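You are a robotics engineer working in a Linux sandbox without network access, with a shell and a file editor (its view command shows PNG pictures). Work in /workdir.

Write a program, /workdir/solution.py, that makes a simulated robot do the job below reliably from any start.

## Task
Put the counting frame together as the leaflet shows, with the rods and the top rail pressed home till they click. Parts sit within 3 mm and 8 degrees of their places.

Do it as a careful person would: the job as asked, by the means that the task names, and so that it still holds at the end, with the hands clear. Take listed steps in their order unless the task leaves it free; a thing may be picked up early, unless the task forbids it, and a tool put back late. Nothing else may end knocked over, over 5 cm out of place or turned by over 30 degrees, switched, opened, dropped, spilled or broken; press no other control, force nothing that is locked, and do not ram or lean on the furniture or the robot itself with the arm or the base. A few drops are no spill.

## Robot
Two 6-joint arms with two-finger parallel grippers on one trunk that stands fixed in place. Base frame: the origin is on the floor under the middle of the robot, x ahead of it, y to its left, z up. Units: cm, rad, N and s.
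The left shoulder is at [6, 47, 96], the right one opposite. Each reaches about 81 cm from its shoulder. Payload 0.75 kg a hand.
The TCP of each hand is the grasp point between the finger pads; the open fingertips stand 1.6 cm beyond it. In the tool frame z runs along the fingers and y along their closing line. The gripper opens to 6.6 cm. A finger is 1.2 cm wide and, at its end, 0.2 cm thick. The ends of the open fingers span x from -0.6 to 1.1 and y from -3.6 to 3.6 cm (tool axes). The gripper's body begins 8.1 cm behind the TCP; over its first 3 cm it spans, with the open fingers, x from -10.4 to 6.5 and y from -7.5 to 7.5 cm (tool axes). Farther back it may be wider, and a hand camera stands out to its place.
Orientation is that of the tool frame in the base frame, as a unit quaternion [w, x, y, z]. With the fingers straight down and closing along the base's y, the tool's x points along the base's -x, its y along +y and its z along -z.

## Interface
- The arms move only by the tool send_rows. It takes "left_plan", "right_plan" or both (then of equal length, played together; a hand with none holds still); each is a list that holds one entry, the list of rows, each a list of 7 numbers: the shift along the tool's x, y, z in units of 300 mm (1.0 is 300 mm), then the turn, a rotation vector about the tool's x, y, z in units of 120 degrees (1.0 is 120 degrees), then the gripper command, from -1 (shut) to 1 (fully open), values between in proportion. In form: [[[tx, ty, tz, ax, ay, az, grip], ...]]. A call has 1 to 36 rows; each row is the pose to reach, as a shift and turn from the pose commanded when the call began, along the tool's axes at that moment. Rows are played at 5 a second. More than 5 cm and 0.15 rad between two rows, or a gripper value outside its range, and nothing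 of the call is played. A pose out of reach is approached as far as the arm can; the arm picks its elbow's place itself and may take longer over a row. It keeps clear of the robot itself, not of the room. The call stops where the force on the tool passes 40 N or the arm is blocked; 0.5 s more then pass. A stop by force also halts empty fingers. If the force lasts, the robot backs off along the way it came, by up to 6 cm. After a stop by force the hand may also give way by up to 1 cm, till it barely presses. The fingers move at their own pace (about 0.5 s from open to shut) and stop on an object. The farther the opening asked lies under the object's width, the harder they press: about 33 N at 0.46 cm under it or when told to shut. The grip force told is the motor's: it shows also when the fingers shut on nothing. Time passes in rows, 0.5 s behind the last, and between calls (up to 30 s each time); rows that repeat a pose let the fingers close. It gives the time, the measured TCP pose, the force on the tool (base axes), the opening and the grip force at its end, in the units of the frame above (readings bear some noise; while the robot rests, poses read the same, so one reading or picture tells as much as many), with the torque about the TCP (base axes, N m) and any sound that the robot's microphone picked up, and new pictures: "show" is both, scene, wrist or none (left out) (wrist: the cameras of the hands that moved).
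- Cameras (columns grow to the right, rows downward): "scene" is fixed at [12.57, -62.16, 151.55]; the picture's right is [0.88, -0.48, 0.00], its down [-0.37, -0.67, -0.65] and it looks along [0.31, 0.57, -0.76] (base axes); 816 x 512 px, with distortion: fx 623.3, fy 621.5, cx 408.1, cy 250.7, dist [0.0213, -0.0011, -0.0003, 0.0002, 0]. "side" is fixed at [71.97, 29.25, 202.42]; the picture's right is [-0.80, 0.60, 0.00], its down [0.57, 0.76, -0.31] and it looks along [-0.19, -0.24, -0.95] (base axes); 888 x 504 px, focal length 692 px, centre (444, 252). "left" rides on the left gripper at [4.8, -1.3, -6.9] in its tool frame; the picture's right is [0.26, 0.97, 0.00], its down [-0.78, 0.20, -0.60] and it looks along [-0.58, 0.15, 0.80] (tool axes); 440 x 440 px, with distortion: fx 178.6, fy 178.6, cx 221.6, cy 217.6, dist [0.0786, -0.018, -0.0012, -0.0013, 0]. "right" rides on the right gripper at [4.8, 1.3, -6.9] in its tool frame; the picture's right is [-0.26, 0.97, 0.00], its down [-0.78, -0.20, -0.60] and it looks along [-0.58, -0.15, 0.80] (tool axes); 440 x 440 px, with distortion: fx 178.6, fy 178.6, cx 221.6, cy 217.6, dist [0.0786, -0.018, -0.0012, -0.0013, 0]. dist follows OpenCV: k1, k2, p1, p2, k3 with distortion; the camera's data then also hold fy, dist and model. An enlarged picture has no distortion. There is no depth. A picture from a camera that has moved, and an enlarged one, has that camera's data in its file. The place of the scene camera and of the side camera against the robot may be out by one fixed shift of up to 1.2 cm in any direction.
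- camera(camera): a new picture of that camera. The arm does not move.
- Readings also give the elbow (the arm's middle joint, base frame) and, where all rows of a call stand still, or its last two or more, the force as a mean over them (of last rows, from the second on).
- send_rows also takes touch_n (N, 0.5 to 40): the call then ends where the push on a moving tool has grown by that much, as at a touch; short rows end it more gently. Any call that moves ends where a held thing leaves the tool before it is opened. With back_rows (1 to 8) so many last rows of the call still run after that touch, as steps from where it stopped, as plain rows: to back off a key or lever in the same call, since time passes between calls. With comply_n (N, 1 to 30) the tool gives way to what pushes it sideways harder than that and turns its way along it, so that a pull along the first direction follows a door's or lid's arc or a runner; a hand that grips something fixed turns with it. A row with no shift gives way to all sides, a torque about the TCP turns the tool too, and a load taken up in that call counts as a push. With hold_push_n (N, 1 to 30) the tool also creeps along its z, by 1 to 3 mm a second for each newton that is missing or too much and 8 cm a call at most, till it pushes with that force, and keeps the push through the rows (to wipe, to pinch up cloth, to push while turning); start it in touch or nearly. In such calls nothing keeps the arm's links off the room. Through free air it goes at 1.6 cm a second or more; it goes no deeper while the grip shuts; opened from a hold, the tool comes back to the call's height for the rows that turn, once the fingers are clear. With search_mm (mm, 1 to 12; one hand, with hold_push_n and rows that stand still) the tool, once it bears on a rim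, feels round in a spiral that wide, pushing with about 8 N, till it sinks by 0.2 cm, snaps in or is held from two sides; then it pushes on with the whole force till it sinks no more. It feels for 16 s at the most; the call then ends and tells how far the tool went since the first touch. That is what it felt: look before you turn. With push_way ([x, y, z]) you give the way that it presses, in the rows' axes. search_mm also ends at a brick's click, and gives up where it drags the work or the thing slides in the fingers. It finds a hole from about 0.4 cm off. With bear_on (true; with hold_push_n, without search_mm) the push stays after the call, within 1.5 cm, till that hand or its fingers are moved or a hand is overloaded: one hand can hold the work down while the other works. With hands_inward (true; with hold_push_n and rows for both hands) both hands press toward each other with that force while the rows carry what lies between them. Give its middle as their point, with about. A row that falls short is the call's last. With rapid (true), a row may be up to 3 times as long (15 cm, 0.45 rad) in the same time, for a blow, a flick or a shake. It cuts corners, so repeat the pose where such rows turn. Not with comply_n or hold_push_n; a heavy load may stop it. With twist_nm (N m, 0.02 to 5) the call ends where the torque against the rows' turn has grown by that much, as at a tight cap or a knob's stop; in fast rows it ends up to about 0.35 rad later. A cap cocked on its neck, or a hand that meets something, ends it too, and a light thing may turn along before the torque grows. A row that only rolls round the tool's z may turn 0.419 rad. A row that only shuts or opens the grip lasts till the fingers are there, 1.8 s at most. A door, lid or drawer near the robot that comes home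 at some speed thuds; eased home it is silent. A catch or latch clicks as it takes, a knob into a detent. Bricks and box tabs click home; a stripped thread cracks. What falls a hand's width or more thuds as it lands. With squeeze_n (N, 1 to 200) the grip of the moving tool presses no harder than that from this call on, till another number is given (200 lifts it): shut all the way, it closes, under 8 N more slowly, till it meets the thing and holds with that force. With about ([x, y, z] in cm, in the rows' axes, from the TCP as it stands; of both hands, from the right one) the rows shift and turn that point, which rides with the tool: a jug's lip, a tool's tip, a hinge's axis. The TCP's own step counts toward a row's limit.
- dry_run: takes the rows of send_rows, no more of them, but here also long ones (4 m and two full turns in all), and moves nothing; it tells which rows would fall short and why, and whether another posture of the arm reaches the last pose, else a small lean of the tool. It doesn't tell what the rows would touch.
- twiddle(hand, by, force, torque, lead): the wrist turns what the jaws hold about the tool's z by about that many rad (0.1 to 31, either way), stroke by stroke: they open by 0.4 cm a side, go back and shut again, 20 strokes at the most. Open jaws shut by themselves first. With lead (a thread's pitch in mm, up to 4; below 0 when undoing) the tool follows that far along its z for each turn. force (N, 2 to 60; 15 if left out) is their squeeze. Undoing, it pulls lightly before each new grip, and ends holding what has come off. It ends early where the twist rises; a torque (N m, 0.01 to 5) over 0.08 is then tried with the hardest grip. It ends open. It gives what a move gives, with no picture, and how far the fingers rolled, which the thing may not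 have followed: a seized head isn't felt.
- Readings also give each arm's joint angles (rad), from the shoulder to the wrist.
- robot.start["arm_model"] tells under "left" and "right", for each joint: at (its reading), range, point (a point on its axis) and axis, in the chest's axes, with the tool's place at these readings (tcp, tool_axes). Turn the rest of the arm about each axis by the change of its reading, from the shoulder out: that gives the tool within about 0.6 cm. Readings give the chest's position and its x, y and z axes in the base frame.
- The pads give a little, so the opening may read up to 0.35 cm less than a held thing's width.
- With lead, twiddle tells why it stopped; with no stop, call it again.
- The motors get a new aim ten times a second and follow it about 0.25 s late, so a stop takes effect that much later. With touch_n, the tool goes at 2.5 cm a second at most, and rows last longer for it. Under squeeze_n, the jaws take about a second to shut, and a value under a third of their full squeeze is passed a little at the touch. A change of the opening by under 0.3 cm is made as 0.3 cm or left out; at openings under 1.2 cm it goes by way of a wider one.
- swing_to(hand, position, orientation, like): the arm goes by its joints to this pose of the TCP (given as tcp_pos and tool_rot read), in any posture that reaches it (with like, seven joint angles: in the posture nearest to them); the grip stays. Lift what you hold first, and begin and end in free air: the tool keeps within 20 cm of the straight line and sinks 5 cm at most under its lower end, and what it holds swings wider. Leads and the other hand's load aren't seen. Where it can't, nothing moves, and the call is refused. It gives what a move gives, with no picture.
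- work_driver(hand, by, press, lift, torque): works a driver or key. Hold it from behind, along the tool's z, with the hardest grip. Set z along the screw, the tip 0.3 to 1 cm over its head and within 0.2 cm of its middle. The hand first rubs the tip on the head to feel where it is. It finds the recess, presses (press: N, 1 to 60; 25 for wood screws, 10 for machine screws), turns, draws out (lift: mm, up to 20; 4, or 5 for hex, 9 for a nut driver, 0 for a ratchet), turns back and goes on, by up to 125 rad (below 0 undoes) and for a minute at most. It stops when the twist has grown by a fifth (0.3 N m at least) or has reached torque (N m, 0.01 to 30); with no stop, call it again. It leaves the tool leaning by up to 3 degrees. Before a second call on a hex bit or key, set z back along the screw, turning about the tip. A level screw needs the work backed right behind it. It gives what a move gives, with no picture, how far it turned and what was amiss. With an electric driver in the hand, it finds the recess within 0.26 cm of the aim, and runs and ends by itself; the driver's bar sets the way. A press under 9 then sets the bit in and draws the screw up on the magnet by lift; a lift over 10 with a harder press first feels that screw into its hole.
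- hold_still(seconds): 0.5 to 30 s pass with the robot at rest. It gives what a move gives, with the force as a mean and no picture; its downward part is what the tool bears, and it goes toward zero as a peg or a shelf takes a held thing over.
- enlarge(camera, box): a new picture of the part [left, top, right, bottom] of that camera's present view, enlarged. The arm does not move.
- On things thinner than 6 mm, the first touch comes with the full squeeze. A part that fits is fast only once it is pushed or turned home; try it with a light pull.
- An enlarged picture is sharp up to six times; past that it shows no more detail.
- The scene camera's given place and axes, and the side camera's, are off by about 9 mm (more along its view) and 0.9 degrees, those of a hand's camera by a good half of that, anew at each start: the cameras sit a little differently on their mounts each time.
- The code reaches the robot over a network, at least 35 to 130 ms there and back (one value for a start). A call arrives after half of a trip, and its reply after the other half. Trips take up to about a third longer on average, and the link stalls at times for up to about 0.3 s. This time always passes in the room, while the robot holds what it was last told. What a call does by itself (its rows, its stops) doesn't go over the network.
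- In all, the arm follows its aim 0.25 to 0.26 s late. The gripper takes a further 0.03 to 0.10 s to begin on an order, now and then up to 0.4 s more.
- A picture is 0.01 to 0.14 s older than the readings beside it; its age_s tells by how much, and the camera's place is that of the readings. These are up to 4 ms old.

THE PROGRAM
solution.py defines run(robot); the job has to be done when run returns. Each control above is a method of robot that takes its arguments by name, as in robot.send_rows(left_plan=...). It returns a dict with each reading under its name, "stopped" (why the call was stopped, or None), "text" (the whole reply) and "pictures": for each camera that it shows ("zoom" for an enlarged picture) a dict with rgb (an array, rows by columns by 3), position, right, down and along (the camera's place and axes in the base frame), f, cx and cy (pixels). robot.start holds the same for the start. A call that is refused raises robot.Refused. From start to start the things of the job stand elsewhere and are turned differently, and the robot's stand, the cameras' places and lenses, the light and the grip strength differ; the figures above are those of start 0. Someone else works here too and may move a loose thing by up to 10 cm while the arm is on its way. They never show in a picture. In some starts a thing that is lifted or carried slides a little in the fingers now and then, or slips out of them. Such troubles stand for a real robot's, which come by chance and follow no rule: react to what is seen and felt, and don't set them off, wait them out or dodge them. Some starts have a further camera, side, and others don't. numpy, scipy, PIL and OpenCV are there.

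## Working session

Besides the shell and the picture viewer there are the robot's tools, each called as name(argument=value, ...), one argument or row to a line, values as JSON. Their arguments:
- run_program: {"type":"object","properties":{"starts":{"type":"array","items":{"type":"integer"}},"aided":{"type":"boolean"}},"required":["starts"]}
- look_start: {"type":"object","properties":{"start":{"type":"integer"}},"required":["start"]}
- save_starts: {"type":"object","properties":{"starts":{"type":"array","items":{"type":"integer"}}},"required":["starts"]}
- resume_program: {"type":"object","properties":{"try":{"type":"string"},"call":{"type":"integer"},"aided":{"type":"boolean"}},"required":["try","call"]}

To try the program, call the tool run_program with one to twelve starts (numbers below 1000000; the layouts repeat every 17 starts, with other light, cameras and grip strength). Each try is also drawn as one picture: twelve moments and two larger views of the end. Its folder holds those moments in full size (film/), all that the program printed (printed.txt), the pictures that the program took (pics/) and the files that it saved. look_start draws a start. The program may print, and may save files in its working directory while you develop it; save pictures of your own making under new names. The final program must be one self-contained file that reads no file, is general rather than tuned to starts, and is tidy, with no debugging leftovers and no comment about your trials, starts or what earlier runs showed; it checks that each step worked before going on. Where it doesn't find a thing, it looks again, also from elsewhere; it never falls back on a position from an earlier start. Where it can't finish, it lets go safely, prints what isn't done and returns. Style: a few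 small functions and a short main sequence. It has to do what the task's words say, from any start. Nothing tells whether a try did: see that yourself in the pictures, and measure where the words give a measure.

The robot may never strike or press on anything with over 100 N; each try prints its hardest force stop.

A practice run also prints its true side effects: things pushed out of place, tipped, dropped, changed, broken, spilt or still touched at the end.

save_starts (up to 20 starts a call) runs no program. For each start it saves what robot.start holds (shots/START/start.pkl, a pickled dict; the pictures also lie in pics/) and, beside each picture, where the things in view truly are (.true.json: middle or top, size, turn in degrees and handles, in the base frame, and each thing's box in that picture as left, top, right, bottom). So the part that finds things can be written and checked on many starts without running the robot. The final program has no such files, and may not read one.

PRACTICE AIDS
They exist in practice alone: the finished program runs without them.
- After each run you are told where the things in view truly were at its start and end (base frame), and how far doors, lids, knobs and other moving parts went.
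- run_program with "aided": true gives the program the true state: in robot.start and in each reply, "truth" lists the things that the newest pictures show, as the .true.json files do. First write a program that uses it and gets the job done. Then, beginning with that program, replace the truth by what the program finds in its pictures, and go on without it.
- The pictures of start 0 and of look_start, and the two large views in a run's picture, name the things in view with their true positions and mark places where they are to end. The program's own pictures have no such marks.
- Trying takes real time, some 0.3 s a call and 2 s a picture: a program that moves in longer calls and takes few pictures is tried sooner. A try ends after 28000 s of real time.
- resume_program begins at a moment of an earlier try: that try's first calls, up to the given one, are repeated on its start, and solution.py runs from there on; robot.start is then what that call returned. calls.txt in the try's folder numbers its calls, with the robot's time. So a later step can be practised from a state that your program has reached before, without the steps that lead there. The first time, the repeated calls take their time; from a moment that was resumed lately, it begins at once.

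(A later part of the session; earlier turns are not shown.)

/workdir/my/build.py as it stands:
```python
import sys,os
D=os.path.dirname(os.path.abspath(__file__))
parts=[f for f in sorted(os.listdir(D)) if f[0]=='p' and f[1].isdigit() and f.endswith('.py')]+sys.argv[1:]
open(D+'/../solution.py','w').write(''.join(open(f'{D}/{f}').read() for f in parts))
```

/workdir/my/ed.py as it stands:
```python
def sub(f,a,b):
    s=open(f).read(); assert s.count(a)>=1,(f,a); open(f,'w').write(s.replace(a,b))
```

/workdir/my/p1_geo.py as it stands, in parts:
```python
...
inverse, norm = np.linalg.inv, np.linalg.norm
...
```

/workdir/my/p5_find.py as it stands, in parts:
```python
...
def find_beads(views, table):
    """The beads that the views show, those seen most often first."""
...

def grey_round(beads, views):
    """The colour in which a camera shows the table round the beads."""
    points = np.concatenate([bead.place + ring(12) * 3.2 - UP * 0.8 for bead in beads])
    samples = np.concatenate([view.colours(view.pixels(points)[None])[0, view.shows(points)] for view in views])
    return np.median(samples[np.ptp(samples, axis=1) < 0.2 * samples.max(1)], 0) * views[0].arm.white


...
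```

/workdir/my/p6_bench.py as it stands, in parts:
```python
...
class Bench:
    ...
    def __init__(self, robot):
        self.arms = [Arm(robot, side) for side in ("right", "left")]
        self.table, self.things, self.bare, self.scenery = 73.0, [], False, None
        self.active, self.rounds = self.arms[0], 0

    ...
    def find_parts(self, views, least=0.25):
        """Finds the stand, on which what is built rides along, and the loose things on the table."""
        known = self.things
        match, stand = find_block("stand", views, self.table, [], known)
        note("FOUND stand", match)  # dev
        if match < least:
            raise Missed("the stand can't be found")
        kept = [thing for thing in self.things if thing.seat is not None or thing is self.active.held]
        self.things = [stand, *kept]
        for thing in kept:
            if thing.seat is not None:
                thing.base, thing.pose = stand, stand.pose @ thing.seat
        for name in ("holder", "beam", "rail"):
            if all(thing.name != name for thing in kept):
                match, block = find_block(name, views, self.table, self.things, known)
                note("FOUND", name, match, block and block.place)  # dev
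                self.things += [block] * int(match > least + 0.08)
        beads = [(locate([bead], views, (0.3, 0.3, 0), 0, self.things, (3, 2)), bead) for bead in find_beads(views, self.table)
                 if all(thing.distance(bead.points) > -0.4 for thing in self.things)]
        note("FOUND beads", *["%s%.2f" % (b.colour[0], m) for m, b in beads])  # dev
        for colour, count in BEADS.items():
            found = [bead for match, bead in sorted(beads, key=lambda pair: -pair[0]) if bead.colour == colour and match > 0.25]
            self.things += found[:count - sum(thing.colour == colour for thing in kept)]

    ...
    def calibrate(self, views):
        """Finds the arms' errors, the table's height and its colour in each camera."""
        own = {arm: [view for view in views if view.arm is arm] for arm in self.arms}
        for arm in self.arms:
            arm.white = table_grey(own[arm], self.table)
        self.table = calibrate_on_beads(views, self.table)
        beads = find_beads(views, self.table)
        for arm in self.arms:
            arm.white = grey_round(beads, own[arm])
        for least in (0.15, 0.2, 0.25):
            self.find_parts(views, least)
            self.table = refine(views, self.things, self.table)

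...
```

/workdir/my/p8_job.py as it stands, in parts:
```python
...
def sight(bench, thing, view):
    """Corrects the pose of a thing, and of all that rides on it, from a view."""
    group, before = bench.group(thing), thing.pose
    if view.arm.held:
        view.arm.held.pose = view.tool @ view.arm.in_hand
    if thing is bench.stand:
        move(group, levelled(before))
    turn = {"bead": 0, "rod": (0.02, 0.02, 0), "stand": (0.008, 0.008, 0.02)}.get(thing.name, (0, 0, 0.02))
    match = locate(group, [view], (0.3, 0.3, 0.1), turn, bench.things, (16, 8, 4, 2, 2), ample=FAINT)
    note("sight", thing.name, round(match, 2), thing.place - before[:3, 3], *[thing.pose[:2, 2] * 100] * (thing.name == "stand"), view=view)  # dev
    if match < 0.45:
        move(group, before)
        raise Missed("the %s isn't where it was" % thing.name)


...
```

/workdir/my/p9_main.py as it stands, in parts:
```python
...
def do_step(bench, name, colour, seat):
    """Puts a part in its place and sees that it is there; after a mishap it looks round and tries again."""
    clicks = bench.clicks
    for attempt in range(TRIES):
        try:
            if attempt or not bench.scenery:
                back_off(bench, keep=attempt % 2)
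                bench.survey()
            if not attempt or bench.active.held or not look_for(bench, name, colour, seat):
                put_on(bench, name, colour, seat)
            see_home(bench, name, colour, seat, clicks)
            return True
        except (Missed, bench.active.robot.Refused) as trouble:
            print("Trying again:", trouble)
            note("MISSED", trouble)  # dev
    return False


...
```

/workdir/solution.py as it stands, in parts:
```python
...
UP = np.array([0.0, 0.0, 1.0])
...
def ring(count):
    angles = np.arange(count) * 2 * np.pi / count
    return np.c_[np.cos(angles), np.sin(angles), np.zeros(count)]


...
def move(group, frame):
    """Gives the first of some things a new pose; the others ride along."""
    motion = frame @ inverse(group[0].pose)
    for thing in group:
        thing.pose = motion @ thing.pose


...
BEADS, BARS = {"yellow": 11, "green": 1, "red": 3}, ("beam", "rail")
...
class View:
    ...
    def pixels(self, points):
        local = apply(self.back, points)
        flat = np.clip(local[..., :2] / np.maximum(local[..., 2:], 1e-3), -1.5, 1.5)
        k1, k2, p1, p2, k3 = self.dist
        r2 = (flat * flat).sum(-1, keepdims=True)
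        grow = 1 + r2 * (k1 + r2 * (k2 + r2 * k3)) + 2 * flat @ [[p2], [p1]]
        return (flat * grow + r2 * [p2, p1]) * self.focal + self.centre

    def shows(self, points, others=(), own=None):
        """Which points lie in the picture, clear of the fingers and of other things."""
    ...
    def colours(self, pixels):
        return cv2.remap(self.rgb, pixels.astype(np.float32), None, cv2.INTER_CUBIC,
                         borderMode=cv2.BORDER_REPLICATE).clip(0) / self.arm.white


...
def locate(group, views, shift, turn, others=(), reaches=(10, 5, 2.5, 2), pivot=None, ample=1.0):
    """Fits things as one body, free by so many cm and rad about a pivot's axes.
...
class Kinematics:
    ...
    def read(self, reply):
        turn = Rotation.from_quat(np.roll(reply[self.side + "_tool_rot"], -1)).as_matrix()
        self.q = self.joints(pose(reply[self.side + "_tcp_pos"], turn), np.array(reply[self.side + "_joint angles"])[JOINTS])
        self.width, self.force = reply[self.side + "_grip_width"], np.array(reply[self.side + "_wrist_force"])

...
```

```bash
cd /workdir/my; python - <<'E'
from ed import sub
sub('p5_find.py','''def grey_round(beads, views):
    """The colour in which a camera shows the table round the beads."""
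    points = np.concatenate([bead.place + ring(12) * 3.2 - UP * 0.8 for bead in beads])
    samples = np.concatenate([view.colours(view.pixels(points)[None])[0, view.shows(points)] for view in views])
    return np.median(samples[np.ptp(samples, axis=1) < 0.2 * samples.max(1)], 0) * views[0].arm.white
''','''def colours_round(beads, views):
    """Samples of what lies round the beads, and which of them are grey like the table."""
    points = np.concatenate([bead.place + ring(12) * 3.1 - UP * 0.8 for bead in beads])
    samples = np.concatenate([view.colours(view.pixels(points)[None])[0, view.shows(points)] for view in views])
    return samples, np.ptp(samples, axis=1) < 0.18 * samples.max(1)


def bead_match(bead, views, others):
    """Fits a bead to all views and gives its match; one with little table round it, as in the leaflet, counts less."""
    match = locate([bead], views, (0.3, 0.3, 0), 0, others, (3, 2), ample=0.3)
    return match * min(1, 2 * colours_round([bead], views)[1].mean())
''')
sub('p6_bench.py','''            arm.white = grey_round(beads, own[arm])
''','''            samples, grey = colours_round(beads, own[arm])
            arm.white = arm.white * np.median(samples[grey], 0)
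''')
sub('p6_bench.py','''        beads = [(locate([bead], views, (0.3, 0.3, 0), 0, self.things, (3, 2)), bead) for bead in find_beads(views, self.table)
''','''        beads = [(bead_match(bead, views, self.things), bead) for bead in find_beads(views, self.table)
''')
sub('p6_bench.py',"bead.colour == colour and match > 0.25]","bead.colour == colour and match > 0.38]")
sub('p6_bench.py',"int(match > least + 0.08)","int(match > least + 0.08 * (name in BARS))")
sub('p6_bench.py',"self.active, self.rounds = self.arms[0], 0","self.active, self.rounds, self.least_match = self.arms[0], 0, 0.45")
sub('p8_job.py',"    if match < 0.45:\n        move(group, before)","    if match < bench.least_match:\n        move(group, before)")
sub('p9_main.py',"""        try:
            if attempt or not bench.scenery:""","""        bench.least_match = 0.45 if attempt < 2 else 0.33
        try:
            if attempt or not bench.scenery:""")
s=open('build.py').read()
open('build.py','w').write('''import sys,os
D=os.path.dirname(os.path.abspath(__file__))
parts=[f for f in sorted(os.listdir(D)) if f[0]=='p' and f[1].isdigit() and f.endswith('.py')]+sys.argv[1:]
src=''.join(open(f'{D}/{f}').read() for f in parts)
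if not sys.argv[1:]: src=''.join(l for l in src.splitlines(True) if not l.rstrip().endswith('# dev'))
open(D+'/../solution.py','w').write(src)
''')
E
cat t_surv.py
```

```text
import dev
from dev import *
dev.note=lambda *a,**k:print(*[round(float(x),2) if isinstance(x,(float,np.floating)) else x for x in a if not isinstance(x,np.ndarray)],end='; ') if a[0].startswith('FOUND') else 0
for run in sys.argv[1:]:
    t0=time.time();R,arms,V=allviews(run,34);V=V[:14];B=Bench(R);B.arms=[arms['right'],arms['left']];B.active=B.arms[0];B.calibrate(V);B.find_rods(V);print('\n==',run,len(B.things),round(B.table,2),B.stand.place,round(time.time()-t0))
```

```bash
cd /workdir/my; grep -H -B3 "STOP.*left the tool" ../runs/*/log.txt | cut -c1-150; python t_surv.py 024_start124 023_start117 024_start127 | cut -c1-700; echo; cat ../runs/02[0-4]_*/log.txt | grep -E "\] held " | python -c "
import sys,re,numpy as np
for l in sys.stdin:
    v=np.array(re.findall(r'\[([^\]]*)\]',l)[1].split(),float)
    if np.linalg.norm(v[:3])>0.45 or np.linalg.norm(v[3:])>0.1: print(l.strip()[:110])
"
```

```text
../runs/020_start1/log.txt-[500] come_down [ 0.07  0.08 -0.11]
../runs/020_start1/log.txt-[501] sight beam 0.86 [-0.01  0.01 -0.03] v146
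../runs/020_start1/log.txt-[502] at grasp [ 0.11  0.09 -0.07 -0.    0.   -0.  ]
../runs/020_start1/log.txt:[504] STOP stopped in row 6 (left hand): the held thing left the tool; the commanded pose is now the measured one
--
../runs/024_start127/log.txt-[533] come_down [ 0.16 -0.01  0.11]
../runs/024_start127/log.txt-[534] sight beam 0.85 [0.02 0.02 0.05] v152
../runs/024_start127/log.txt-[535] at grasp [-0.01 -0.28 -0.09  0.01  0.   -0.  ]
../runs/024_start127/log.txt:[538] STOP stopped in row 4 (right hand): the held thing left the tool; the commanded pose is now the measured one
FOUND stand 0.43; FOUND holder 0.39; FOUND beam 0.51; FOUND rail 0.53; FOUND beads r0.68 y0.65 g0.76 y0.66 y0.62 y0.60 y0.59 r0.72 y0.59 y0.63 y0.55 r0.67 y0.57 y0.48 y0.24 y0.55 y0.14; FOUND stand 0.45; FOUND holder 0.4; FOUND beam 0.51; FOUND rail 0.54; FOUND beads r0.68 y0.67 g0.76 y0.64 y0.65 y0.62 y0.60 r0.73 y0.62 y0.55 y0.65 r0.66 y0.59 y0.55 y0.46 y0.27 y0.15; FOUND stand 0.45; FOUND holder 0.4; FOUND beam 0.51; FOUND rail 0.55; FOUND beads r0.68 y0.67 g0.76 y0.65 y0.66 y0.65 y0.62 y0.60 r0.73 y0.62 y0.56 r0.66 y0.58 y0.54 y0.47 y0.27 y0.15; FOUND rod 0.48; FOUND rod 0.51; FOUND rod 0.56; 
== 024_start124 22 72.87 [57.552 -5.714 72.872] 33
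FOUND stand 0.5; FOUND holder 0.43; FOUND beam 0.6; FOUND rail 0.59; FOUND beads r0.68 y0.75 g0.79 y0.69 r0.78 y0.70 y0.65 y0.72 y0.77 r0.75 y0.71 y0.73 y0.74 y0.26 y0.72 y0.73 y0.20 y0.00 y0.18 y0.32 y0.28; FOUND stand 0.5; FOUND holder 0.43; FOUND beam 0.59; FOUND rail 0.59; FOUND beads r0.69 y0.75 g0.80 y0.70 y0.73 r0.78 y0.71 y0.66 y0.78 r0.75 y0.72 y0.73 y0.74 y0.26 y0.74 y0.74 y0.13 y0.20 y0.01 y0.18 y0.28; FOUND stand 0.5; FOUND holder 0.43; FOUND beam 0.59; FOUND rail 0.59; FOUND beads r0.69 y0.74 g0.80 y0.70 y0.73 r0.79 y0.70 y0.66 y0.78 r0.75 y0.72 y0.73 y0.74 y0.26 y0.74 y0.74 y0.13 y0.20 y0.17 y0.29; FOUND rod 0.61; FOUND rod 0.64; FOUND rod 0.65; 
== 023_start117 22 73.03 [54.831 -0.428 73.025] 32
FOUND stand 0.39; FOUND holder 0.44; FOUND beam 0.6; FOUND rail 0.51; FOUND beads y0.66 y0.68 y0.77 y0.76 y0.69 y0.52 y0.77 y0.74 y0.66 r0.70 r0.75 y0.64 y0.23 y0.76 g0.80 r0.73 y0.36 y0.01 y0.22 y0.00 y0.08; FOUND stand 0.41; FOUND holder 0.47; FOUND beam 0.62; FOUND rail 0.52; FOUND beads y0.65 y0.68 y0.77 y0.76 y0.67 y0.75 y0.77 y0.68 r0.74 y0.52 r0.76 y0.24 y0.64 y0.76 g0.80 r0.73 y0.37 r0.09 y0.01 y0.21 y0.00 y0.01 y0.07; FOUND stand 0.41; FOUND holder 0.47; FOUND beam 0.62; FOUND rail 0.52; FOUND beads y0.64 y0.68 y0.77 y0.76 y0.66 y0.24 y0.75 y0.77 y0.68 r0.74 y0.53 r0.76 y0.64 y0.76 g0.80 r0.73 y0.37 r0.09 y0.01 y0.20 y0.00 y0.01 y0.07; FOUND rod 0.51; FOUND rod 0.52; FOUND rod 0.53;
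== 024_start127 22 72.68 [45.879 -2.818 72.676] 31

[157] held rod 0.88 [-0.33  0.15  0.36  0.02  0.07  0.01] 0.64 v37
[159] held rod 0.82 [-0.34  0.1   0.29  0.02  0.05  0.  ] 0.64 v39
[167] held rod 0.78 [-0.11  0.12  0.54  0.02  0.22  0.01] 0.64 v41
[44] held rod 0.68 [ 0.13  0.12 -0.45  0.02 -0.02 -0.  ] 0.65 v4
[294] held bead 0.63 [ 0.28 -0.    0.36  0.01 -0.04 -0.01] 3.42 v82
[671] held rail 0.82 [ 0.04 -0.22 -0.4   0.01 -0.01  0.01] 2.52 v192
[42] held rod 0.74 [-0.59  0.08  0.35  0.    0.04 -0.01] 0.64 v4
[107] held rod 0.79 [-0.44  0.14  0.08  0.    0.06 -0.01] 0.64 v25
[146] held rod 0.64 [-0.55  0.11 -0.13  0.01  0.03 -0.01] 0.66 v36
[749] held bead 0.81 [ 0.24 -0.    0.59 -0.01 -0.11  0.01] 3.4 v206
[81] held rod 0.74 [ 0.12 -0.   -0.49 -0.    0.02  0.01] 0.39 v18
[127] held rod 0.84 [-0.18  0.02 -0.44  0.    0.01 -0.  ] 0.43 v33
[129] held rod 0.85 [-0.19  0.09 -0.43  0.01  0.01  0.  ] 0.43 v35
```

```bash
cd /workdir/my; grep -H -B4 -E "MISSED.*(slipped|shifted|between)" ../runs/*/log.txt | cut -c9-140 | head -40; grep -l "left the tool" ../runs/*/*.txt; grep -h -E "thud" ../runs/024*/log.txt | wc -l; awk -F'[][]' '($2>=285 && $2<=295)' $(grep -l "\[294\] held bead 0.63 \[ 0.28" ../runs/*/log.txt) | cut -c1-120;  awk -F'[][]' '($2>=738 && $2<=750)' $(grep -l "\[749\] held bead 0.81 \[ 0.24" ../runs/*/log.txt) | cut -c1-120
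```

```text
020_start0/log.txt-[555] come_down [-0.08  0.08 -0.18]
020_start0/log.txt-[556] come_down [ 0.03  0.03 -0.13]
020_start0/log.txt-[557] sight beam 0.74 [0.02 0.01 0.13] v155
020_start0/log.txt-[558] at grasp [ 0.02  0.05  0.02  0.    0.   -0.  ]
020_start0/log.txt:[561] MISSED the beam isn't between the fingers
../runs/020_start1/log.txt
../runs/020_start1/printed.txt
../runs/024_start127/log.txt
../runs/024_start127/printed.txt
54
[285] at grasp [ 0.01 -0.01  0.01  0.   -0.   -0.  ]
[290] held bead 0.66 [-0.06 -0.   -0.1  -0.01 -0.    0.  ] 3.43 v81
[290] carry 0.98
[294] held bead 0.63 [ 0.28 -0.    0.36  0.01 -0.04 -0.01] 3.42 v82
[294] sight stand 0.84 [ 0.18 -0.06 -0.18] [-0.13 -0.36] v83
[295] come_down [ 0.1 -0.   0. ]
[738] come_down [0.06 0.14 0.1 ]
[739] sight bead 0.85 [0.01 0.03 0.03] v204
[740] at grasp [-0.13 -0.05  0.04  0.   -0.    0.  ]
[745] held bead 0.77 [-0.18  0.    0.01  0.   -0.   -0.  ] 3.4 v205
[745] carry 0.92
[749] held bead 0.81 [ 0.24 -0.    0.59 -0.01 -0.11  0.01] 3.4 v206
[749] sight stand 0.72 [-0.06 -0.09  0.05] [-0.2  -0.26] v207
[750] come_down [-0.01 -0.    0.02]
```

```bash
cd /workdir/my; cat ../runs/0{19,2}*/log.txt | grep MISSED | cut -d' ' -f3- | cut -c1-70 | sort | uniq -c; grep -H -i -E "slip|left the" ../runs/*/printed.txt | cut -c9-140 | head; python build.py rec.py
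```

```text
      4 no bead is in reach
      2 no loose rod can be found
      8 no rail is in reach
      8 no yellow bead can be found
      9 the bead isn't where it was
      1 the beam isn't between the fingers
      2 the holder isn't where it was
      1 the left arm stopped: stopped in row 6 (left hand): the held thing lef
      1 the rail isn't where it was
      4 the right arm has no clear way
      1 the right arm stopped: stopped in row 4 (right hand): the held thing l
      4 the rod doesn't go home
      3 the rod isn't in its place
      2 the stand can't be found
      1 the stand isn't where it was
020_start1/printed.txt:Trying again: the left arm stopped: stopped in row 6 (left hand): the held thing left the tool; the commanded
024_start127/printed.txt:Trying again: the right arm stopped: stopped in row 4 (right hand): the held thing left the tool; the comma
```

run_program(
  starts=[131,132,133,134,135,136,137,138,139,140,141,142],
)

```text
start 131: the program ran to its end; ended at 1255 s after 768 calls; force stops 0; side effects: none; picture: runs/025_start131/film.png
truly, at the start (base frame, cm): counting frame stand middle [54.6, -0.8, 81.6], turned -94.0 degrees; yellow counting bead middle [49.5, 14.2, 73.9], turned -165.0 degrees; yellow counting bead middle [48.6, -21.2, 73.9], turned 91.0 degrees; yellow counting bead middle [49.2, 21.5, 73.9], turned -61.0 degrees; yellow counting bead middle [38.5, 13.0, 73.9], turned -39.0 degrees; red counting bead middle [56.2, 23.6, 73.9], turned -143.0 degrees; yellow counting bead middle [40.5, -21.5, 73.9], turned -9.0 degrees; yellow counting bead middle [38.2, 22.6, 73.9], turned -145.0 degrees; yellow counting bead middle [56.3, 13.7, 73.9], turned -118.0 degrees; green counting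 bead middle [32.5, -14.3, 73.9], turned 51.0 degrees; red counting bead middle [49.5, -30.5, 73.9], turned 176.0 degrees; yellow counting bead middle [38.4, 29.1, 73.9], turned -123.0 degrees; yellow counting bead middle [30.7, 25.2, 73.9], turned 68.0 degrees; yellow counting bead middle [43.3, -30.3, 73.9], turned 111.0 degrees; yellow counting bead middle [31.8, -25.9, 73.9], turned 79.0 degrees; red counting bead middle [44.9, 31.0, 73.9], turned 100.0 degrees
truly, at the end (base frame, cm): counting frame stand middle [54.4, -0.8, 81.6], turned -93.0 degrees; yellow counting bead middle [54.7, 3.4, 82.0], turned 178.0 degrees; yellow counting bead middle [54.2, -5.0, 78.2], turned 147.0 degrees; yellow counting bead middle [54.2, -5.0, 80.1], turned -124.0 degrees; yellow counting bead middle [54.5, -0.8, 80.1], turned -65.0 degrees; red counting bead middle [54.4, -0.8, 86.7], turned -156.0 degrees; yellow counting bead middle [54.2, -5.0, 76.3], turned 1.0 degrees; yellow counting bead middle [54.7, 3.3, 80.1], turned -150.0 degrees; yellow counting bead middle [54.2, -5.1, 82.0], turned -138.0 degrees; green counting bead middle [54.4, -0.8, 82.0], turned 67.0 degrees; red counting bead middle [54.2, -5.1, 86.7], turned -84.0 degrees; yellow counting bead middle [54.6, 3.4, 78.2], turned -147.0 degrees; yellow counting bead middle [54.5, -0.9, 78.2], turned 52.0 degrees; yellow counting bead middle [54.4, -0.8, 76.3], turned -129.0 degrees; yellow counting bead middle [54.7, 3.4, 76.3], turned -162.0 degrees; red counting bead middle [54.6, 3.3, 86.7], turned 75.0 degrees
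Trying again: the bead isn't where it was

start 132: the program ran to its end; ended at 1126 s after 724 calls; force stops 0; side effects: none; picture: runs/025_start132/film.png
truly, at the start (base frame, cm): counting frame stand middle [53.4, -15.1, 81.6], turned -92.0 degrees; yellow counting bead middle [64.5, 12.9, 73.9], turned -67.0 degrees; yellow counting bead middle [33.8, -44.6, 73.9], turned -69.0 degrees; yellow counting bead middle [48.0, 15.8, 73.9], turned 128.0 degrees; yellow counting bead middle [30.7, 9.8, 73.9], turned 126.0 degrees; red counting bead middle [30.6, -7.5, 73.9], turned 97.0 degrees; yellow counting bead middle [41.2, -34.3, 73.9], turned 109.0 degrees; yellow counting bead middle [38.9, 5.2, 73.9], turned 164.0 degrees; yellow counting bead middle [38.9, -0.7, 73.9], turned 5.0 degrees; green counting bead middle [48.1, -33.5, 73.9], turned 11.0 degrees; red counting bead middle [44.3, -44.2, 73.9], turned 93.0 degrees; yellow counting bead middle [48.0, 9.3, 73.9], turned -119.0 degrees; yellow counting bead middle [39.1, 15.7, 73.9], turned 175.0 degrees; yellow counting bead middle [35.4, -34.6, 73.9], turned -88.0 degrees; yellow counting bead middle [31.0, -20.1, 73.9], turned -160.0 degrees; red counting bead middle [57.1, 3.0, 73.9], turned 2.0 degrees
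truly, at the end (base frame, cm): counting frame stand middle [52.9, -15.1, 81.6], turned -89.0 degrees; yellow counting bead middle [53.0, -19.3, 82.0], turned -79.0 degrees; yellow counting bead middle [52.9, -10.9, 76.3], turned 33.0 degrees; yellow counting bead middle [52.8, -10.8, 82.0], turned 63.0 degrees; yellow counting bead middle [52.8, -10.8, 80.1], turned 100.0 degrees; red counting bead middle [52.9, -15.1, 86.7], turned 116.0 degrees; yellow counting bead middle [52.8, -10.9, 78.2], turned 172.0 degrees; yellow counting bead middle [53.0, -19.2, 78.2], turned 166.0 degrees; yellow counting bead middle [52.9, -15.0, 78.2], turned 29.0 degrees; green counting bead middle [53.0, -15.0, 82.0], turned 79.0 degrees; red counting bead middle [52.8, -10.9, 86.7], turned 175.0 degrees; yellow counting bead middle [52.9, -15.0, 80.1], turned -99.0 degrees; yellow counting bead middle [53.0, -19.3, 80.1], turned 165.0 degrees; yellow counting bead middle [52.9, -15.1, 76.3], turned -30.0 degrees; yellow counting bead middle [53.0, -19.3, 76.3], turned -139.0 degrees; red counting bead middle [53.0, -19.2, 86.7], turned -4.0 degrees

start 133: the program ran to its end; ended at 1225 s after 723 calls; force stops 0; side effects: none; picture: runs/025_start133/film.png
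truly, at the start (base frame, cm): counting frame stand middle [43.1, -8.9, 81.6], turned -90.0 degrees; yellow counting bead middle [23.7, 5.9, 73.9], turned -142.0 degrees; yellow counting bead middle [33.7, -31.8, 73.9], turned 49.0 degrees; yellow counting bead middle [54.2, 15.1, 73.9], turned -74.0 degrees; yellow counting bead middle [40.0, 5.8, 73.9], turned 151.0 degrees; red counting bead middle [40.8, 12.0, 73.9], turned -1.0 degrees; yellow counting bead middle [50.4, -41.6, 73.9], turned 0.0 degrees; yellow counting bead middle [21.2, 13.6, 73.9], turned 15.0 degrees; yellow counting bead middle [34.1, 4.5, 73.9], turned 0.0 degrees; green counting bead middle [39.8, -39.0, 73.9], turned -148.0 degrees; red counting bead middle [27.0, -30.2, 73.9], turned -25.0 degrees; yellow counting bead middle [46.1, 5.1, 73.9], turned -95.0 degrees; yellow counting bead middle [36.9, 18.8, 73.9], turned 22.0 degrees; yellow counting bead middle [24.9, -37.7, 73.9], turned -75.0 degrees; yellow counting bead middle [34.4, -22.1, 73.9], turned 93.0 degrees; red counting bead middle [47.9, 13.9, 73.9], turned -144.0 degrees
truly, at the end (base frame, cm): counting frame stand middle [43.1, -8.9, 81.6], turned -90.0 degrees; yellow counting bead middle [43.1, -13.2, 76.3], turned 172.0 degrees; yellow counting bead middle [43.1, -4.7, 76.3], turned 113.0 degrees; yellow counting bead middle [43.2, -8.9, 80.1], turned -110.0 degrees; yellow counting bead middle [43.1, -4.7, 80.1], turned 156.0 degrees; red counting bead middle [43.1, -9.0, 86.7], turned 20.0 degrees; yellow counting bead middle [43.1, -13.2, 82.0], turned 99.0 degrees; yellow counting bead middle [43.1, -4.7, 78.2], turned 119.0 degrees; yellow counting bead middle [43.1, -13.2, 78.2], turned 50.0 degrees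; green counting bead middle [43.1, -9.0, 82.0], turned -69.0 degrees; red counting bead middle [43.1, -4.7, 86.7], turned -62.0 degrees; yellow counting bead middle [43.2, -13.1, 80.1], turned -76.0 degrees; yellow counting bead middle [43.2, -8.9, 78.2], turned -29.0 degrees; yellow counting bead middle [43.1, -4.7, 82.0], turned 176.0 degrees; yellow counting bead middle [43.1, -8.9, 76.3], turned 125.0 degrees; red counting bead middle [43.1, -13.1, 86.7], turned -154.0 degrees

start 134: the program ran to its end; ended at 1278 s after 772 calls; force stops 0; side effects: none; picture: runs/025_start134/film.png
truly, at the start (base frame, cm): counting frame stand middle [54.7, -0.3, 81.6], turned -89.0 degrees; yellow counting bead middle [36.2, 12.8, 73.9], turned 112.0 degrees; yellow counting bead middle [48.5, -20.9, 73.9], turned 70.0 degrees; yellow counting bead middle [30.5, 5.2, 73.9], turned 177.0 degrees; yellow counting bead middle [47.9, 25.6, 73.9], turned 113.0 degrees; red counting bead middle [41.6, 24.8, 73.9], turned -10.0 degrees; yellow counting bead middle [47.9, -31.0, 73.9], turned -25.0 degrees; yellow counting bead middle [48.3, 31.5, 73.9], turned 98.0 degrees; yellow counting bead middle [33.5, 19.6, 73.9], turned -35.0 degrees; green counting bead middle [57.0, -30.5, 73.9], turned -148.0 degrees; red counting bead middle [46.3, -14.2, 73.9], turned -174.0 degrees; yellow counting bead middle [35.2, 28.8, 73.9], turned 78.0 degrees; yellow counting bead middle [51.0, 16.8, 73.9], turned 152.0 degrees; yellow counting bead middle [41.7, -29.1, 73.9], turned 82.0 degrees; yellow counting bead middle [42.0, 15.5, 73.9], turned -4.0 degrees; red counting bead middle [54.7, 26.2, 73.9], turned 73.0 degrees
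truly, at the end (base frame, cm): counting frame stand middle [54.7, -0.4, 81.6], turned -89.0 degrees; yellow counting bead middle [54.7, -0.4, 78.2], turned 94.0 degrees; yellow counting bead middle [54.8, -4.6, 80.1], turned 86.0 degrees; yellow counting bead middle [54.7, -0.4, 80.1], turned 156.0 degrees; yellow counting bead middle [54.7, 3.9, 82.0], turned 67.0 degrees; red counting bead middle [54.7, 3.8, 86.7], turned -66.0 degrees; yellow counting bead middle [54.9, -4.6, 78.2], turned 85.0 degrees; yellow counting bead middle [54.7, 3.9, 78.2], turned 87.0 degrees; yellow counting bead middle [54.7, -0.4, 76.3], turned -18.0 degrees; green counting bead middle [54.7, -0.4, 82.0], turned -49.0 degrees; red counting bead middle [54.8, -4.6, 86.7], turned -163.0 degrees; yellow counting bead middle [54.7, 3.9, 76.3], turned 7.0 degrees; yellow counting bead middle [54.8, -4.6, 82.0], turned 95.0 degrees; yellow counting bead middle [54.8, -4.6, 76.3], turned 148.0 degrees; yellow counting bead middle [54.7, 3.9, 80.1], turned -11.0 degrees; red counting bead middle [54.7, -0.3, 86.7], turned 26.0 degrees
Trying again: the bead isn't where it was

start 135: the program ran to its end; ended at 1303 s after 826 calls; force stops 0; side effects: none; picture: runs/025_start135/film.png
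truly, at the start (base frame, cm): counting frame stand middle [54.5, -5.4, 81.6], turned -95.0 degrees; yellow counting bead middle [49.1, 25.2, 73.9], turned -133.0 degrees; yellow counting bead middle [40.3, -25.2, 73.9], turned -70.0 degrees; yellow counting bead middle [65.9, 19.5, 73.9], turned -74.0 degrees; yellow counting bead middle [42.2, 24.7, 73.9], turned -122.0 degrees; red counting bead middle [45.4, 15.0, 73.9], turned 89.0 degrees; yellow counting bead middle [47.3, -21.0, 73.9], turned -69.0 degrees; yellow counting bead middle [53.5, 10.7, 73.9], turned 28.0 degrees; yellow counting bead middle [58.2, 21.1, 73.9], turned -109.0 degrees; green counting bead middle [53.8, -35.4, 73.9], turned -169.0 degrees; red counting bead middle [37.6, -16.2, 73.9], turned 107.0 degrees; yellow counting bead middle [36.8, 7.6, 73.9], turned -53.0 degrees; yellow counting bead middle [33.4, 24.1, 73.9], turned -7.0 degrees; yellow counting bead middle [36.8, -33.3, 73.9], turned 104.0 degrees; yellow counting bead middle [34.5, -7.7, 73.9], turned -164.0 degrees; red counting bead middle [44.5, -10.4, 73.9], turned -88.0 degrees
truly, at the end (base frame, cm): counting frame stand middle [54.5, -5.4, 81.6], turned -95.0 degrees; yellow counting bead middle [54.5, -5.4, 80.1], turned -156.0 degrees; yellow counting bead middle [54.5, -5.3, 76.3], turned -26.0 degrees; yellow counting bead middle [54.2, -9.5, 82.0], turned -124.0 degrees; yellow counting bead middle [54.9, -1.2, 80.1], turned -158.0 degrees; red counting bead middle [54.2, -9.6, 86.7], turned 135.0 degrees; yellow counting bead middle [54.9, -1.2, 78.2], turned -23.0 degrees; yellow counting bead middle [54.9, -1.2, 82.0], turned 17.0 degrees; yellow counting bead middle [54.1, -9.6, 80.1], turned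 -136.0 degrees; green counting bead middle [54.6, -5.4, 82.0], turned -6.0 degrees; red counting bead middle [55.0, -1.2, 86.7], turned 100.0 degrees; yellow counting bead middle [54.5, -5.4, 78.2], turned -71.0 degrees; yellow counting bead middle [54.1, -9.6, 78.2], turned -29.0 degrees; yellow counting bead middle [54.9, -1.2, 76.3], turned 156.0 degrees; yellow counting bead middle [54.2, -9.6, 76.3], turned -149.0 degrees; red counting bead middle [54.5, -5.4, 86.7], turned -58.0 degrees
Trying again: the bead isn't where it was

start 136: the program ran to its end; ended at 1395 s after 843 calls; force stops 0; side effects: none; picture: runs/025_start136/film.png
truly, at the start (base frame, cm): counting frame stand middle [57.3, -9.2, 81.6], turned -93.0 degrees; yellow counting bead middle [44.4, 18.6, 73.9], turned -119.0 degrees; yellow counting bead middle [45.3, -37.6, 73.9], turned 52.0 degrees; yellow counting bead middle [67.2, 17.1, 73.9], turned -35.0 degrees; yellow counting bead middle [48.3, 10.8, 73.9], turned 10.0 degrees; red counting bead middle [37.8, 17.2, 73.9], turned -117.0 degrees; yellow counting bead middle [37.3, -36.8, 73.9], turned 148.0 degrees; yellow counting bead middle [50.9, 20.0, 73.9], turned 98.0 degrees; yellow counting bead middle [35.1, 1.2, 73.9], turned -91.0 degrees; green counting bead middle [47.7, -19.9, 73.9], turned -71.0 degrees; red counting bead middle [46.4, -30.2, 73.9], turned 177.0 degrees; yellow counting bead middle [34.2, -10.0, 73.9], turned 30.0 degrees; yellow counting bead middle [41.2, 7.5, 73.9], turned 64.0 degrees; yellow counting bead middle [56.1, -24.1, 73.9], turned 21.0 degrees; yellow counting bead middle [39.2, -25.3, 73.9], turned 156.0 degrees; red counting bead middle [58.4, 11.2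, 73.9], turned 111.0 degrees
truly, at the end (base frame, cm): counting frame stand middle [57.3, -9.2, 81.6], turned -93.0 degrees; yellow counting bead middle [57.5, -5.0, 80.1], turned 162.0 degrees; yellow counting bead middle [57.1, -13.4, 76.3], turned 141.0 degrees; yellow counting bead middle [57.5, -5.0, 82.0], turned -105.0 degrees; yellow counting bead middle [57.1, -13.4, 80.1], turned 2.0 degrees; red counting bead middle [57.3, -9.2, 86.7], turned -117.0 degrees; yellow counting bead middle [57.4, -5.0, 76.3], turned -149.0 degrees; yellow counting bead middle [57.3, -9.2, 80.1], turned 67.0 degrees; yellow counting bead middle [57.3, -9.2, 78.2], turned -77.0 degrees; green counting bead middle [57.3, -9.2, 82.0], turned -96.0 degrees; red counting bead middle [57.5, -5.0, 86.7], turned -135.0 degrees; yellow counting bead middle [57.5, -4.9, 78.2], turned 51.0 degrees; yellow counting bead middle [57.1, -13.3, 78.2], turned 82.0 degrees; yellow counting bead middle [57.1, -13.4, 82.0], turned 4.0 degrees; yellow counting bead middle [57.3, -9.2, 76.3], turned 157.0 degrees; red counting bead middle [57.1, -13.4, 86.7], turned 169.0 degrees

start 137: the program ran to its end; ended at 1177 s after 772 calls; force stops 0; side effects: none; picture: runs/025_start137/film.png
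truly, at the start (base frame, cm): counting frame stand middle [49.4, -5.9, 81.6], turned -86.0 degrees; yellow counting bead middle [37.1, 25.4, 73.9], turned 15.0 degrees; yellow counting bead middle [33.0, -25.3, 73.9], turned 111.0 degrees; yellow counting bead middle [64.3, 19.4, 73.9], turned 50.0 degrees; yellow counting bead middle [29.6, 10.2, 73.9], turned -60.0 degrees; red counting bead middle [39.7, 16.7, 73.9], turned -24.0 degrees; yellow counting bead middle [32.6, -18.4, 73.9], turned -11.0 degrees; yellow counting bead middle [29.5, 19.8, 73.9], turned 155.0 degrees; yellow counting bead middle [38.6, 10.2, 73.9], turned -6.0 degrees; green counting bead middle [37.3, -31.6, 73.9], turned 174.0 degrees; red counting bead middle [29.3, -32.2, 73.9], turned 132.0 degrees; yellow counting bead middle [50.4, 27.1, 73.9], turned -31.0 degrees; yellow counting bead middle [57.6, 19.4, 73.9], turned -169.0 degrees; yellow counting bead middle [50.1, -36.8, 73.9], turned 9.0 degrees; yellow counting bead middle [43.4, -20.7, 73.9], turned 15.0 degrees; red counting bead middle [51.1, 11.6, 73.9], turned 0.0 degrees
truly, at the end (base frame, cm): counting frame stand middle [49.5, -5.9, 81.6], turned -86.0 degrees; yellow counting bead middle [49.4, -5.8, 80.1], turned -14.0 degrees; yellow counting bead middle [49.1, -1.7, 76.3], turned 162.0 degrees; yellow counting bead middle [49.8, -10.1, 82.0], turned 24.0 degrees; yellow counting bead middle [49.4, -5.9, 78.2], turned -77.0 degrees; red counting bead middle [49.2, -1.7, 86.7], turned -84.0 degrees; yellow counting bead middle [49.4, -5.8, 76.3], turned -29.0 degrees; yellow counting bead middle [49.2, -1.7, 80.1], turned 161.0 degrees; yellow counting bead middle [49.8, -10.1, 78.2], turned 10.0 degrees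; green counting bead middle [49.5, -5.9, 82.0], turned -130.0 degrees; red counting bead middle [49.8, -10.1, 86.7], turned 110.0 degrees; yellow counting bead middle [49.8, -10.1, 80.1], turned -59.0 degrees; yellow counting bead middle [49.1, -1.7, 82.0], turned 179.0 degrees; yellow counting bead middle [49.8, -10.1, 76.3], turned 166.0 degrees; yellow counting bead middle [49.2, -1.7, 78.2], turned 4.0 degrees; red counting bead middle [49.5, -5.9, 86.7], turned -33.0 degrees
Trying again: the bead isn't where it was

start 138: the program ran to its end; ended at 1334 s after 816 calls; force stops 0; side effects: none; picture: runs/025_start138/film.png
truly, at the start (base frame, cm): counting frame stand middle [51.6, -4.9, 81.6], turned -100.0 degrees; yellow counting bead middle [53.4, 26.2, 73.9], turned -57.0 degrees; yellow counting bead middle [41.6, -25.5, 73.9], turned 0.0 degrees; yellow counting bead middle [44.1, 22.9, 73.9], turned -23.0 degrees; yellow counting bead middle [57.1, 16.6, 73.9], turned 127.0 degrees; red counting bead middle [48.3, 10.1, 73.9], turned -86.0 degrees; yellow counting bead middle [52.8, -36.4, 73.9], turned 131.0 degrees; yellow counting bead middle [37.1, 21.2, 73.9], turned -145.0 degrees; yellow counting bead middle [39.1, 11.9, 73.9], turned -14.0 degrees; green counting bead middle [34.1, -27.8, 73.9], turned -145.0 degrees; red counting bead middle [40.3, -15.6, 73.9], turned 64.0 degrees; yellow counting bead middle [50.3, 16.5, 73.9], turned -9.0 degrees; yellow counting bead middle [30.1, 15.9, 73.9], turned 0.0 degrees; yellow counting bead middle [59.8, -32.7, 73.9], turned -173.0 degrees; yellow counting bead middle [35.7, -36.5, 73.9], turned 166.0 degrees; red counting bead middle [57.2, 9.9, 73.9],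 turned -96.0 degrees
truly, at the end (base frame, cm): counting frame stand middle [51.8, -5.2, 81.6], turned -102.0 degrees; yellow counting bead middle [51.0, -9.3, 80.1], turned -54.0 degrees; yellow counting bead middle [51.8, -5.2, 76.3], turned 3.0 degrees; yellow counting bead middle [51.8, -5.3, 80.1], turned -109.0 degrees; yellow counting bead middle [51.0, -9.3, 82.0], turned 143.0 degrees; red counting bead middle [51.8, -5.3, 86.7], turned -57.0 degrees; yellow counting bead middle [50.9, -9.4, 76.3], turned -86.0 degrees; yellow counting bead middle [52.7, -1.2, 80.1], turned 144.0 degrees; yellow counting bead middle [50.9, -9.4, 78.2], turned 17.0 degrees; green counting bead middle [51.8, -5.2, 82.0], turned -125.0 degrees; red counting bead middle [52.7, -1.1, 86.7], turned 97.0 degrees; yellow counting bead middle [52.7, -1.1, 82.0], turned -79.0 degrees; yellow counting bead middle [51.8, -5.2, 78.2], turned -37.0 degrees; yellow counting bead middle [52.6, -1.1, 78.2], turned -109.0 degrees; yellow counting bead middle [52.6, -1.1, 76.3], turned -130.0 degrees; red counting bead middle [50.9, -9.3, 86.7], turned -138.0 degrees
Trying again: the right arm stopped: stopped in row 4 (right hand): the held thing left the tool; the commanded pose is now the measured one

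start 139: the program ran to its end; ended at 1346 s after 822 calls; force stops 0; side effects: none; picture: runs/025_start139/film.png
truly, at the start (base frame, cm): counting frame stand middle [57.0, -9.3, 81.6], turned -85.0 degrees; yellow counting bead middle [54.5, 6.4, 73.9], turned -58.0 degrees; yellow counting bead middle [36.8, -35.5, 73.9], turned 107.0 degrees; yellow counting bead middle [38.7, 8.7, 73.9], turned -124.0 degrees; yellow counting bead middle [45.2, 6.9, 73.9], turned 40.0 degrees; red counting bead middle [54.6, 13.3, 73.9], turned -9.0 degrees; yellow counting bead middle [52.1, -31.5, 73.9], turned -89.0 degrees; yellow counting bead middle [65.1, 18.7, 73.9], turned -31.0 degrees; yellow counting bead middle [38.3, 18.2, 73.9], turned -169.0 degrees; green counting bead middle [61.5, -41.6, 73.9], turned -28.0 degrees; red counting bead middle [45.0, -32.5, 73.9], turned -136.0 degrees; yellow counting bead middle [55.0, 20.4, 73.9], turned -153.0 degrees; yellow counting bead middle [47.5, 19.4, 73.9], turned -169.0 degrees; yellow counting bead middle [37.4, -21.5, 73.9], turned 99.0 degrees; yellow counting bead middle [45.7, -23.6, 73.9], turned 116.0 degrees; red counting bead middle [61.0, 9.6, 73.9], turned -160.0 degrees
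truly, at the end (base frame, cm): counting frame stand middle [57.0, -9.3, 81.6], turned -86.0 degrees; yellow counting bead middle [56.7, -5.1, 82.0], turned -83.0 degrees; yellow counting bead middle [56.7, -5.1, 76.3], turned 112.0 degrees; yellow counting bead middle [57.0, -9.3, 78.2], turned -119.0 degrees; yellow counting bead middle [57.4, -13.5, 78.2], turned 83.0 degrees; red counting bead middle [57.0, -9.3, 86.7], turned -3.0 degrees; yellow counting bead middle [56.7, -5.1, 78.2], turned -75.0 degrees; yellow counting bead middle [57.3, -13.5, 82.0], turned -56.0 degrees; yellow counting bead middle [56.7, -5.1, 80.1], turned -170.0 degrees; green counting bead middle [57.0, -9.3, 82.0], turned 92.0 degrees; red counting bead middle [56.7, -5.1, 86.7], turned -115.0 degrees; yellow counting bead middle [57.4, -13.5, 80.1], turned 160.0 degrees; yellow counting bead middle [57.0, -9.3, 80.1], turned 166.0 degrees; yellow counting bead middle [57.0, -9.3, 76.3], turned 95.0 degrees; yellow counting bead middle [57.3, -13.5, 76.3], turned -173.0 degrees; red counting bead middle [57.3, -13.5, 86.7], turned -146.0 degrees

start 140: the program ran to its end; ended at 1152 s after 743 calls; force stops 0; side effects: none; picture: runs/025_start140/film.png
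truly, at the start (base frame, cm): counting frame stand middle [48.7, -16.2, 81.6], turned -88.0 degrees; yellow counting bead middle [26.4, 8.6, 73.9], turned 69.0 degrees; yellow counting bead middle [24.7, -19.2, 73.9], turned -51.0 degrees; yellow counting bead middle [45.2, 0.9, 73.9], turned 2.0 degrees; yellow counting bead middle [28.2, 1.8, 73.9], turned -62.0 degrees; red counting bead middle [36.1, 12.1, 73.9], turned -162.0 degrees; yellow counting bead middle [35.3, -38.5, 73.9], turned -178.0 degrees; yellow counting bead middle [43.7, 13.3, 73.9], turned -104.0 degrees; yellow counting bead middle [52.3, 15.6, 73.9], turned -122.0 degrees; green counting bead middle [34.7, -44.8, 73.9], turned -42.0 degrees; red counting bead middle [30.1, -26.3, 73.9], turned -99.0 degrees; yellow counting bead middle [51.0, 6.2, 73.9], turned -161.0 degrees; yellow counting bead middle [29.6, 16.6, 73.9], turned 41.0 degrees; yellow counting bead middle [42.5, -32.3, 73.9], turned -84.0 degrees; yellow counting bead middle [36.3, -29.1, 73.9], turned 102.0 degrees; red counting bead middle [36.9, 0.9, 73.9], turned 8.0 degrees
truly, at the end (base frame, cm): counting frame stand middle [48.7, -16.2, 81.6], turned -88.0 degrees; yellow counting bead middle [48.8, -20.4, 78.2], turned 35.0 degrees; yellow counting bead middle [48.7, -16.2, 76.3], turned -162.0 degrees; yellow counting bead middle [48.5, -12.0, 80.1], turned 49.0 degrees; yellow counting bead middle [48.7, -16.2, 78.2], turned -91.0 degrees; red counting bead middle [48.9, -20.4, 86.7], turned -151.0 degrees; yellow counting bead middle [48.5, -12.0, 76.3], turned -97.0 degrees; yellow counting bead middle [48.5, -12.0, 82.0], turned -112.0 degrees; yellow counting bead middle [48.9, -20.4, 82.0], turned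 -54.0 degrees; green counting bead middle [48.7, -16.2, 82.0], turned 42.0 degrees; red counting bead middle [48.6, -12.1, 86.7], turned -121.0 degrees; yellow counting bead middle [48.9, -20.4, 80.1], turned -143.0 degrees; yellow counting bead middle [48.7, -16.2, 80.1], turned 28.0 degrees; yellow counting bead middle [48.5, -12.0, 78.2], turned 1.0 degrees; yellow counting bead middle [48.9, -20.4, 76.3], turned -152.0 degrees; red counting bead middle [48.7, -16.2, 86.7], turned -29.0 degrees
Trying again: the bead isn't where it was

start 141: the program ran to its end; ended at 1412 s after 836 calls; force stops 0; side effects: none; picture: runs/025_start141/film.png
truly, at the start (base frame, cm): counting frame stand middle [57.6, -6.2, 81.6], turned -77.0 degrees; yellow counting bead middle [46.3, 3.0, 73.9], turned -1.0 degrees; yellow counting bead middle [52.7, -33.7, 73.9], turned -43.0 degrees; yellow counting bead middle [59.7, 11.2, 73.9], turned 85.0 degrees; yellow counting bead middle [56.1, 18.7, 73.9], turned -68.0 degrees; red counting bead middle [49.2, 25.2, 73.9], turned 18.0 degrees; yellow counting bead middle [43.4, -23.9, 73.9], turned -28.0 degrees; yellow counting bead middle [40.3, 25.8, 73.9], turned 124.0 degrees; yellow counting bead middle [47.3, 9.1, 73.9], turned 74.0 degrees; green counting bead middle [49.6, -23.7, 73.9], turned 76.0 degrees; red counting bead middle [36.9, -31.9, 73.9], turned -134.0 degrees; yellow counting bead middle [63.8, 23.0, 73.9], turned 155.0 degrees; yellow counting bead middle [37.7, 8.9, 73.9], turned -5.0 degrees; yellow counting bead middle [44.1, -31.7, 73.9], turned 66.0 degrees; yellow counting bead middle [36.7, -20.4, 73.9], turned -71.0 degrees; red counting bead middle [40.6, 14.7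, 73.9], turned 103.0 degrees
truly, at the end (base frame, cm): counting frame stand middle [57.7, -6.1, 81.6], turned -77.0 degrees; yellow counting bead middle [56.7, -2.0, 80.1], turned 4.0 degrees; yellow counting bead middle [56.8, -1.9, 78.2], turned 35.0 degrees; yellow counting bead middle [58.7, -10.2, 82.0], turned 91.0 degrees; yellow counting bead middle [58.7, -10.1, 80.1], turned -94.0 degrees; red counting bead middle [58.7, -10.1, 86.7], turned -30.0 degrees; yellow counting bead middle [58.7, -10.1, 76.3], turned 63.0 degrees; yellow counting bead middle [57.7, -6.1, 78.2], turned 150.0 degrees; yellow counting bead middle [57.8, -6.1, 80.1], turned 10.0 degrees; green counting bead middle [57.7, -6.0, 82.0], turned 75.0 degrees; red counting bead middle [57.8, -6.1, 86.7], turned -115.0 degrees; yellow counting bead middle [56.8, -2.0, 82.0], turned 91.0 degrees; yellow counting bead middle [58.7, -10.1, 78.2], turned -5.0 degrees; yellow counting bead middle [57.7, -6.1, 76.3], turned 116.0 degrees; yellow counting bead middle [56.8, -2.0, 76.3], turned -77.0 degrees; red counting bead middle [56.7, -2.0, 86.7], turned 93.0 degrees
Trying again: the bead isn't where it was

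start 142: the program ran to its end; ended at 1144 s after 711 calls; force stops 0; side effects: none; picture: runs/025_start142/film.png
truly, at the start (base frame, cm): counting frame stand middle [54.4, -0.1, 81.6], turned -83.0 degrees; yellow counting bead middle [41.7, 27.9, 73.9], turned 74.0 degrees; yellow counting bead middle [49.2, -21.1, 73.9], turned 65.0 degrees; yellow counting bead middle [51.8, 30.5, 73.9], turned 116.0 degrees; yellow counting bead middle [39.9, 19.6, 73.9], turned -134.0 degrees; red counting bead middle [69.9, 24.2, 73.9], turned -17.0 degrees; yellow counting bead middle [49.9, -30.4, 73.9], turned -98.0 degrees; yellow counting bead middle [33.1, 30.4, 73.9], turned 140.0 degrees; yellow counting bead middle [37.7, 12.8, 73.9], turned -40.0 degrees; green counting bead middle [31.7, -23.7, 73.9], turned 119.0 degrees; red counting bead middle [41.8, -31.0, 73.9], turned -137.0 degrees; yellow counting bead middle [58.4, 29.5, 73.9], turned 101.0 degrees; yellow counting bead middle [32.1, 22.2, 73.9], turned -120.0 degrees; yellow counting bead middle [40.5, -18.5, 73.9], turned 160.0 degrees; yellow counting bead middle [34.6, -17.0, 73.9], turned 100.0 degrees; red counting bead middle [52.2, 15.4, 73.9], turned 77.0 degrees
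truly, at the end (base frame, cm): counting frame stand middle [54.4, -0.2, 81.6], turned -83.0 degrees; yellow counting bead middle [53.9, 4.0, 78.2], turned 61.0 degrees; yellow counting bead middle [55.0, -4.3, 82.0], turned 144.0 degrees; yellow counting bead middle [54.4, -0.1, 80.1], turned 59.0 degrees; yellow counting bead middle [54.4, -0.1, 78.2], turned -161.0 degrees; red counting bead middle [54.9, -4.3, 86.7], turned -30.0 degrees; yellow counting bead middle [55.0, -4.3, 80.1], turned 24.0 degrees; yellow counting bead middle [53.9, 4.0, 76.3], turned 124.0 degrees; yellow counting bead middle [53.9, 4.0, 80.1], turned -51.0 degrees; green counting bead middle [54.4, -0.1, 82.0], turned 156.0 degrees; red counting bead middle [54.5, -0.2, 86.7], turned -56.0 degrees; yellow counting bead middle [53.9, 4.0, 82.0], turned 37.0 degrees; yellow counting bead middle [54.4, -0.1, 76.3], turned -100.0 degrees; yellow counting bead middle [54.9, -4.4, 78.2], turned -139.0 degrees; yellow counting bead middle [54.9, -4.3, 76.3], turned 150.0 degrees; red counting bead middle [54.0, 4.0, 86.7], turned 22.0 degrees
```

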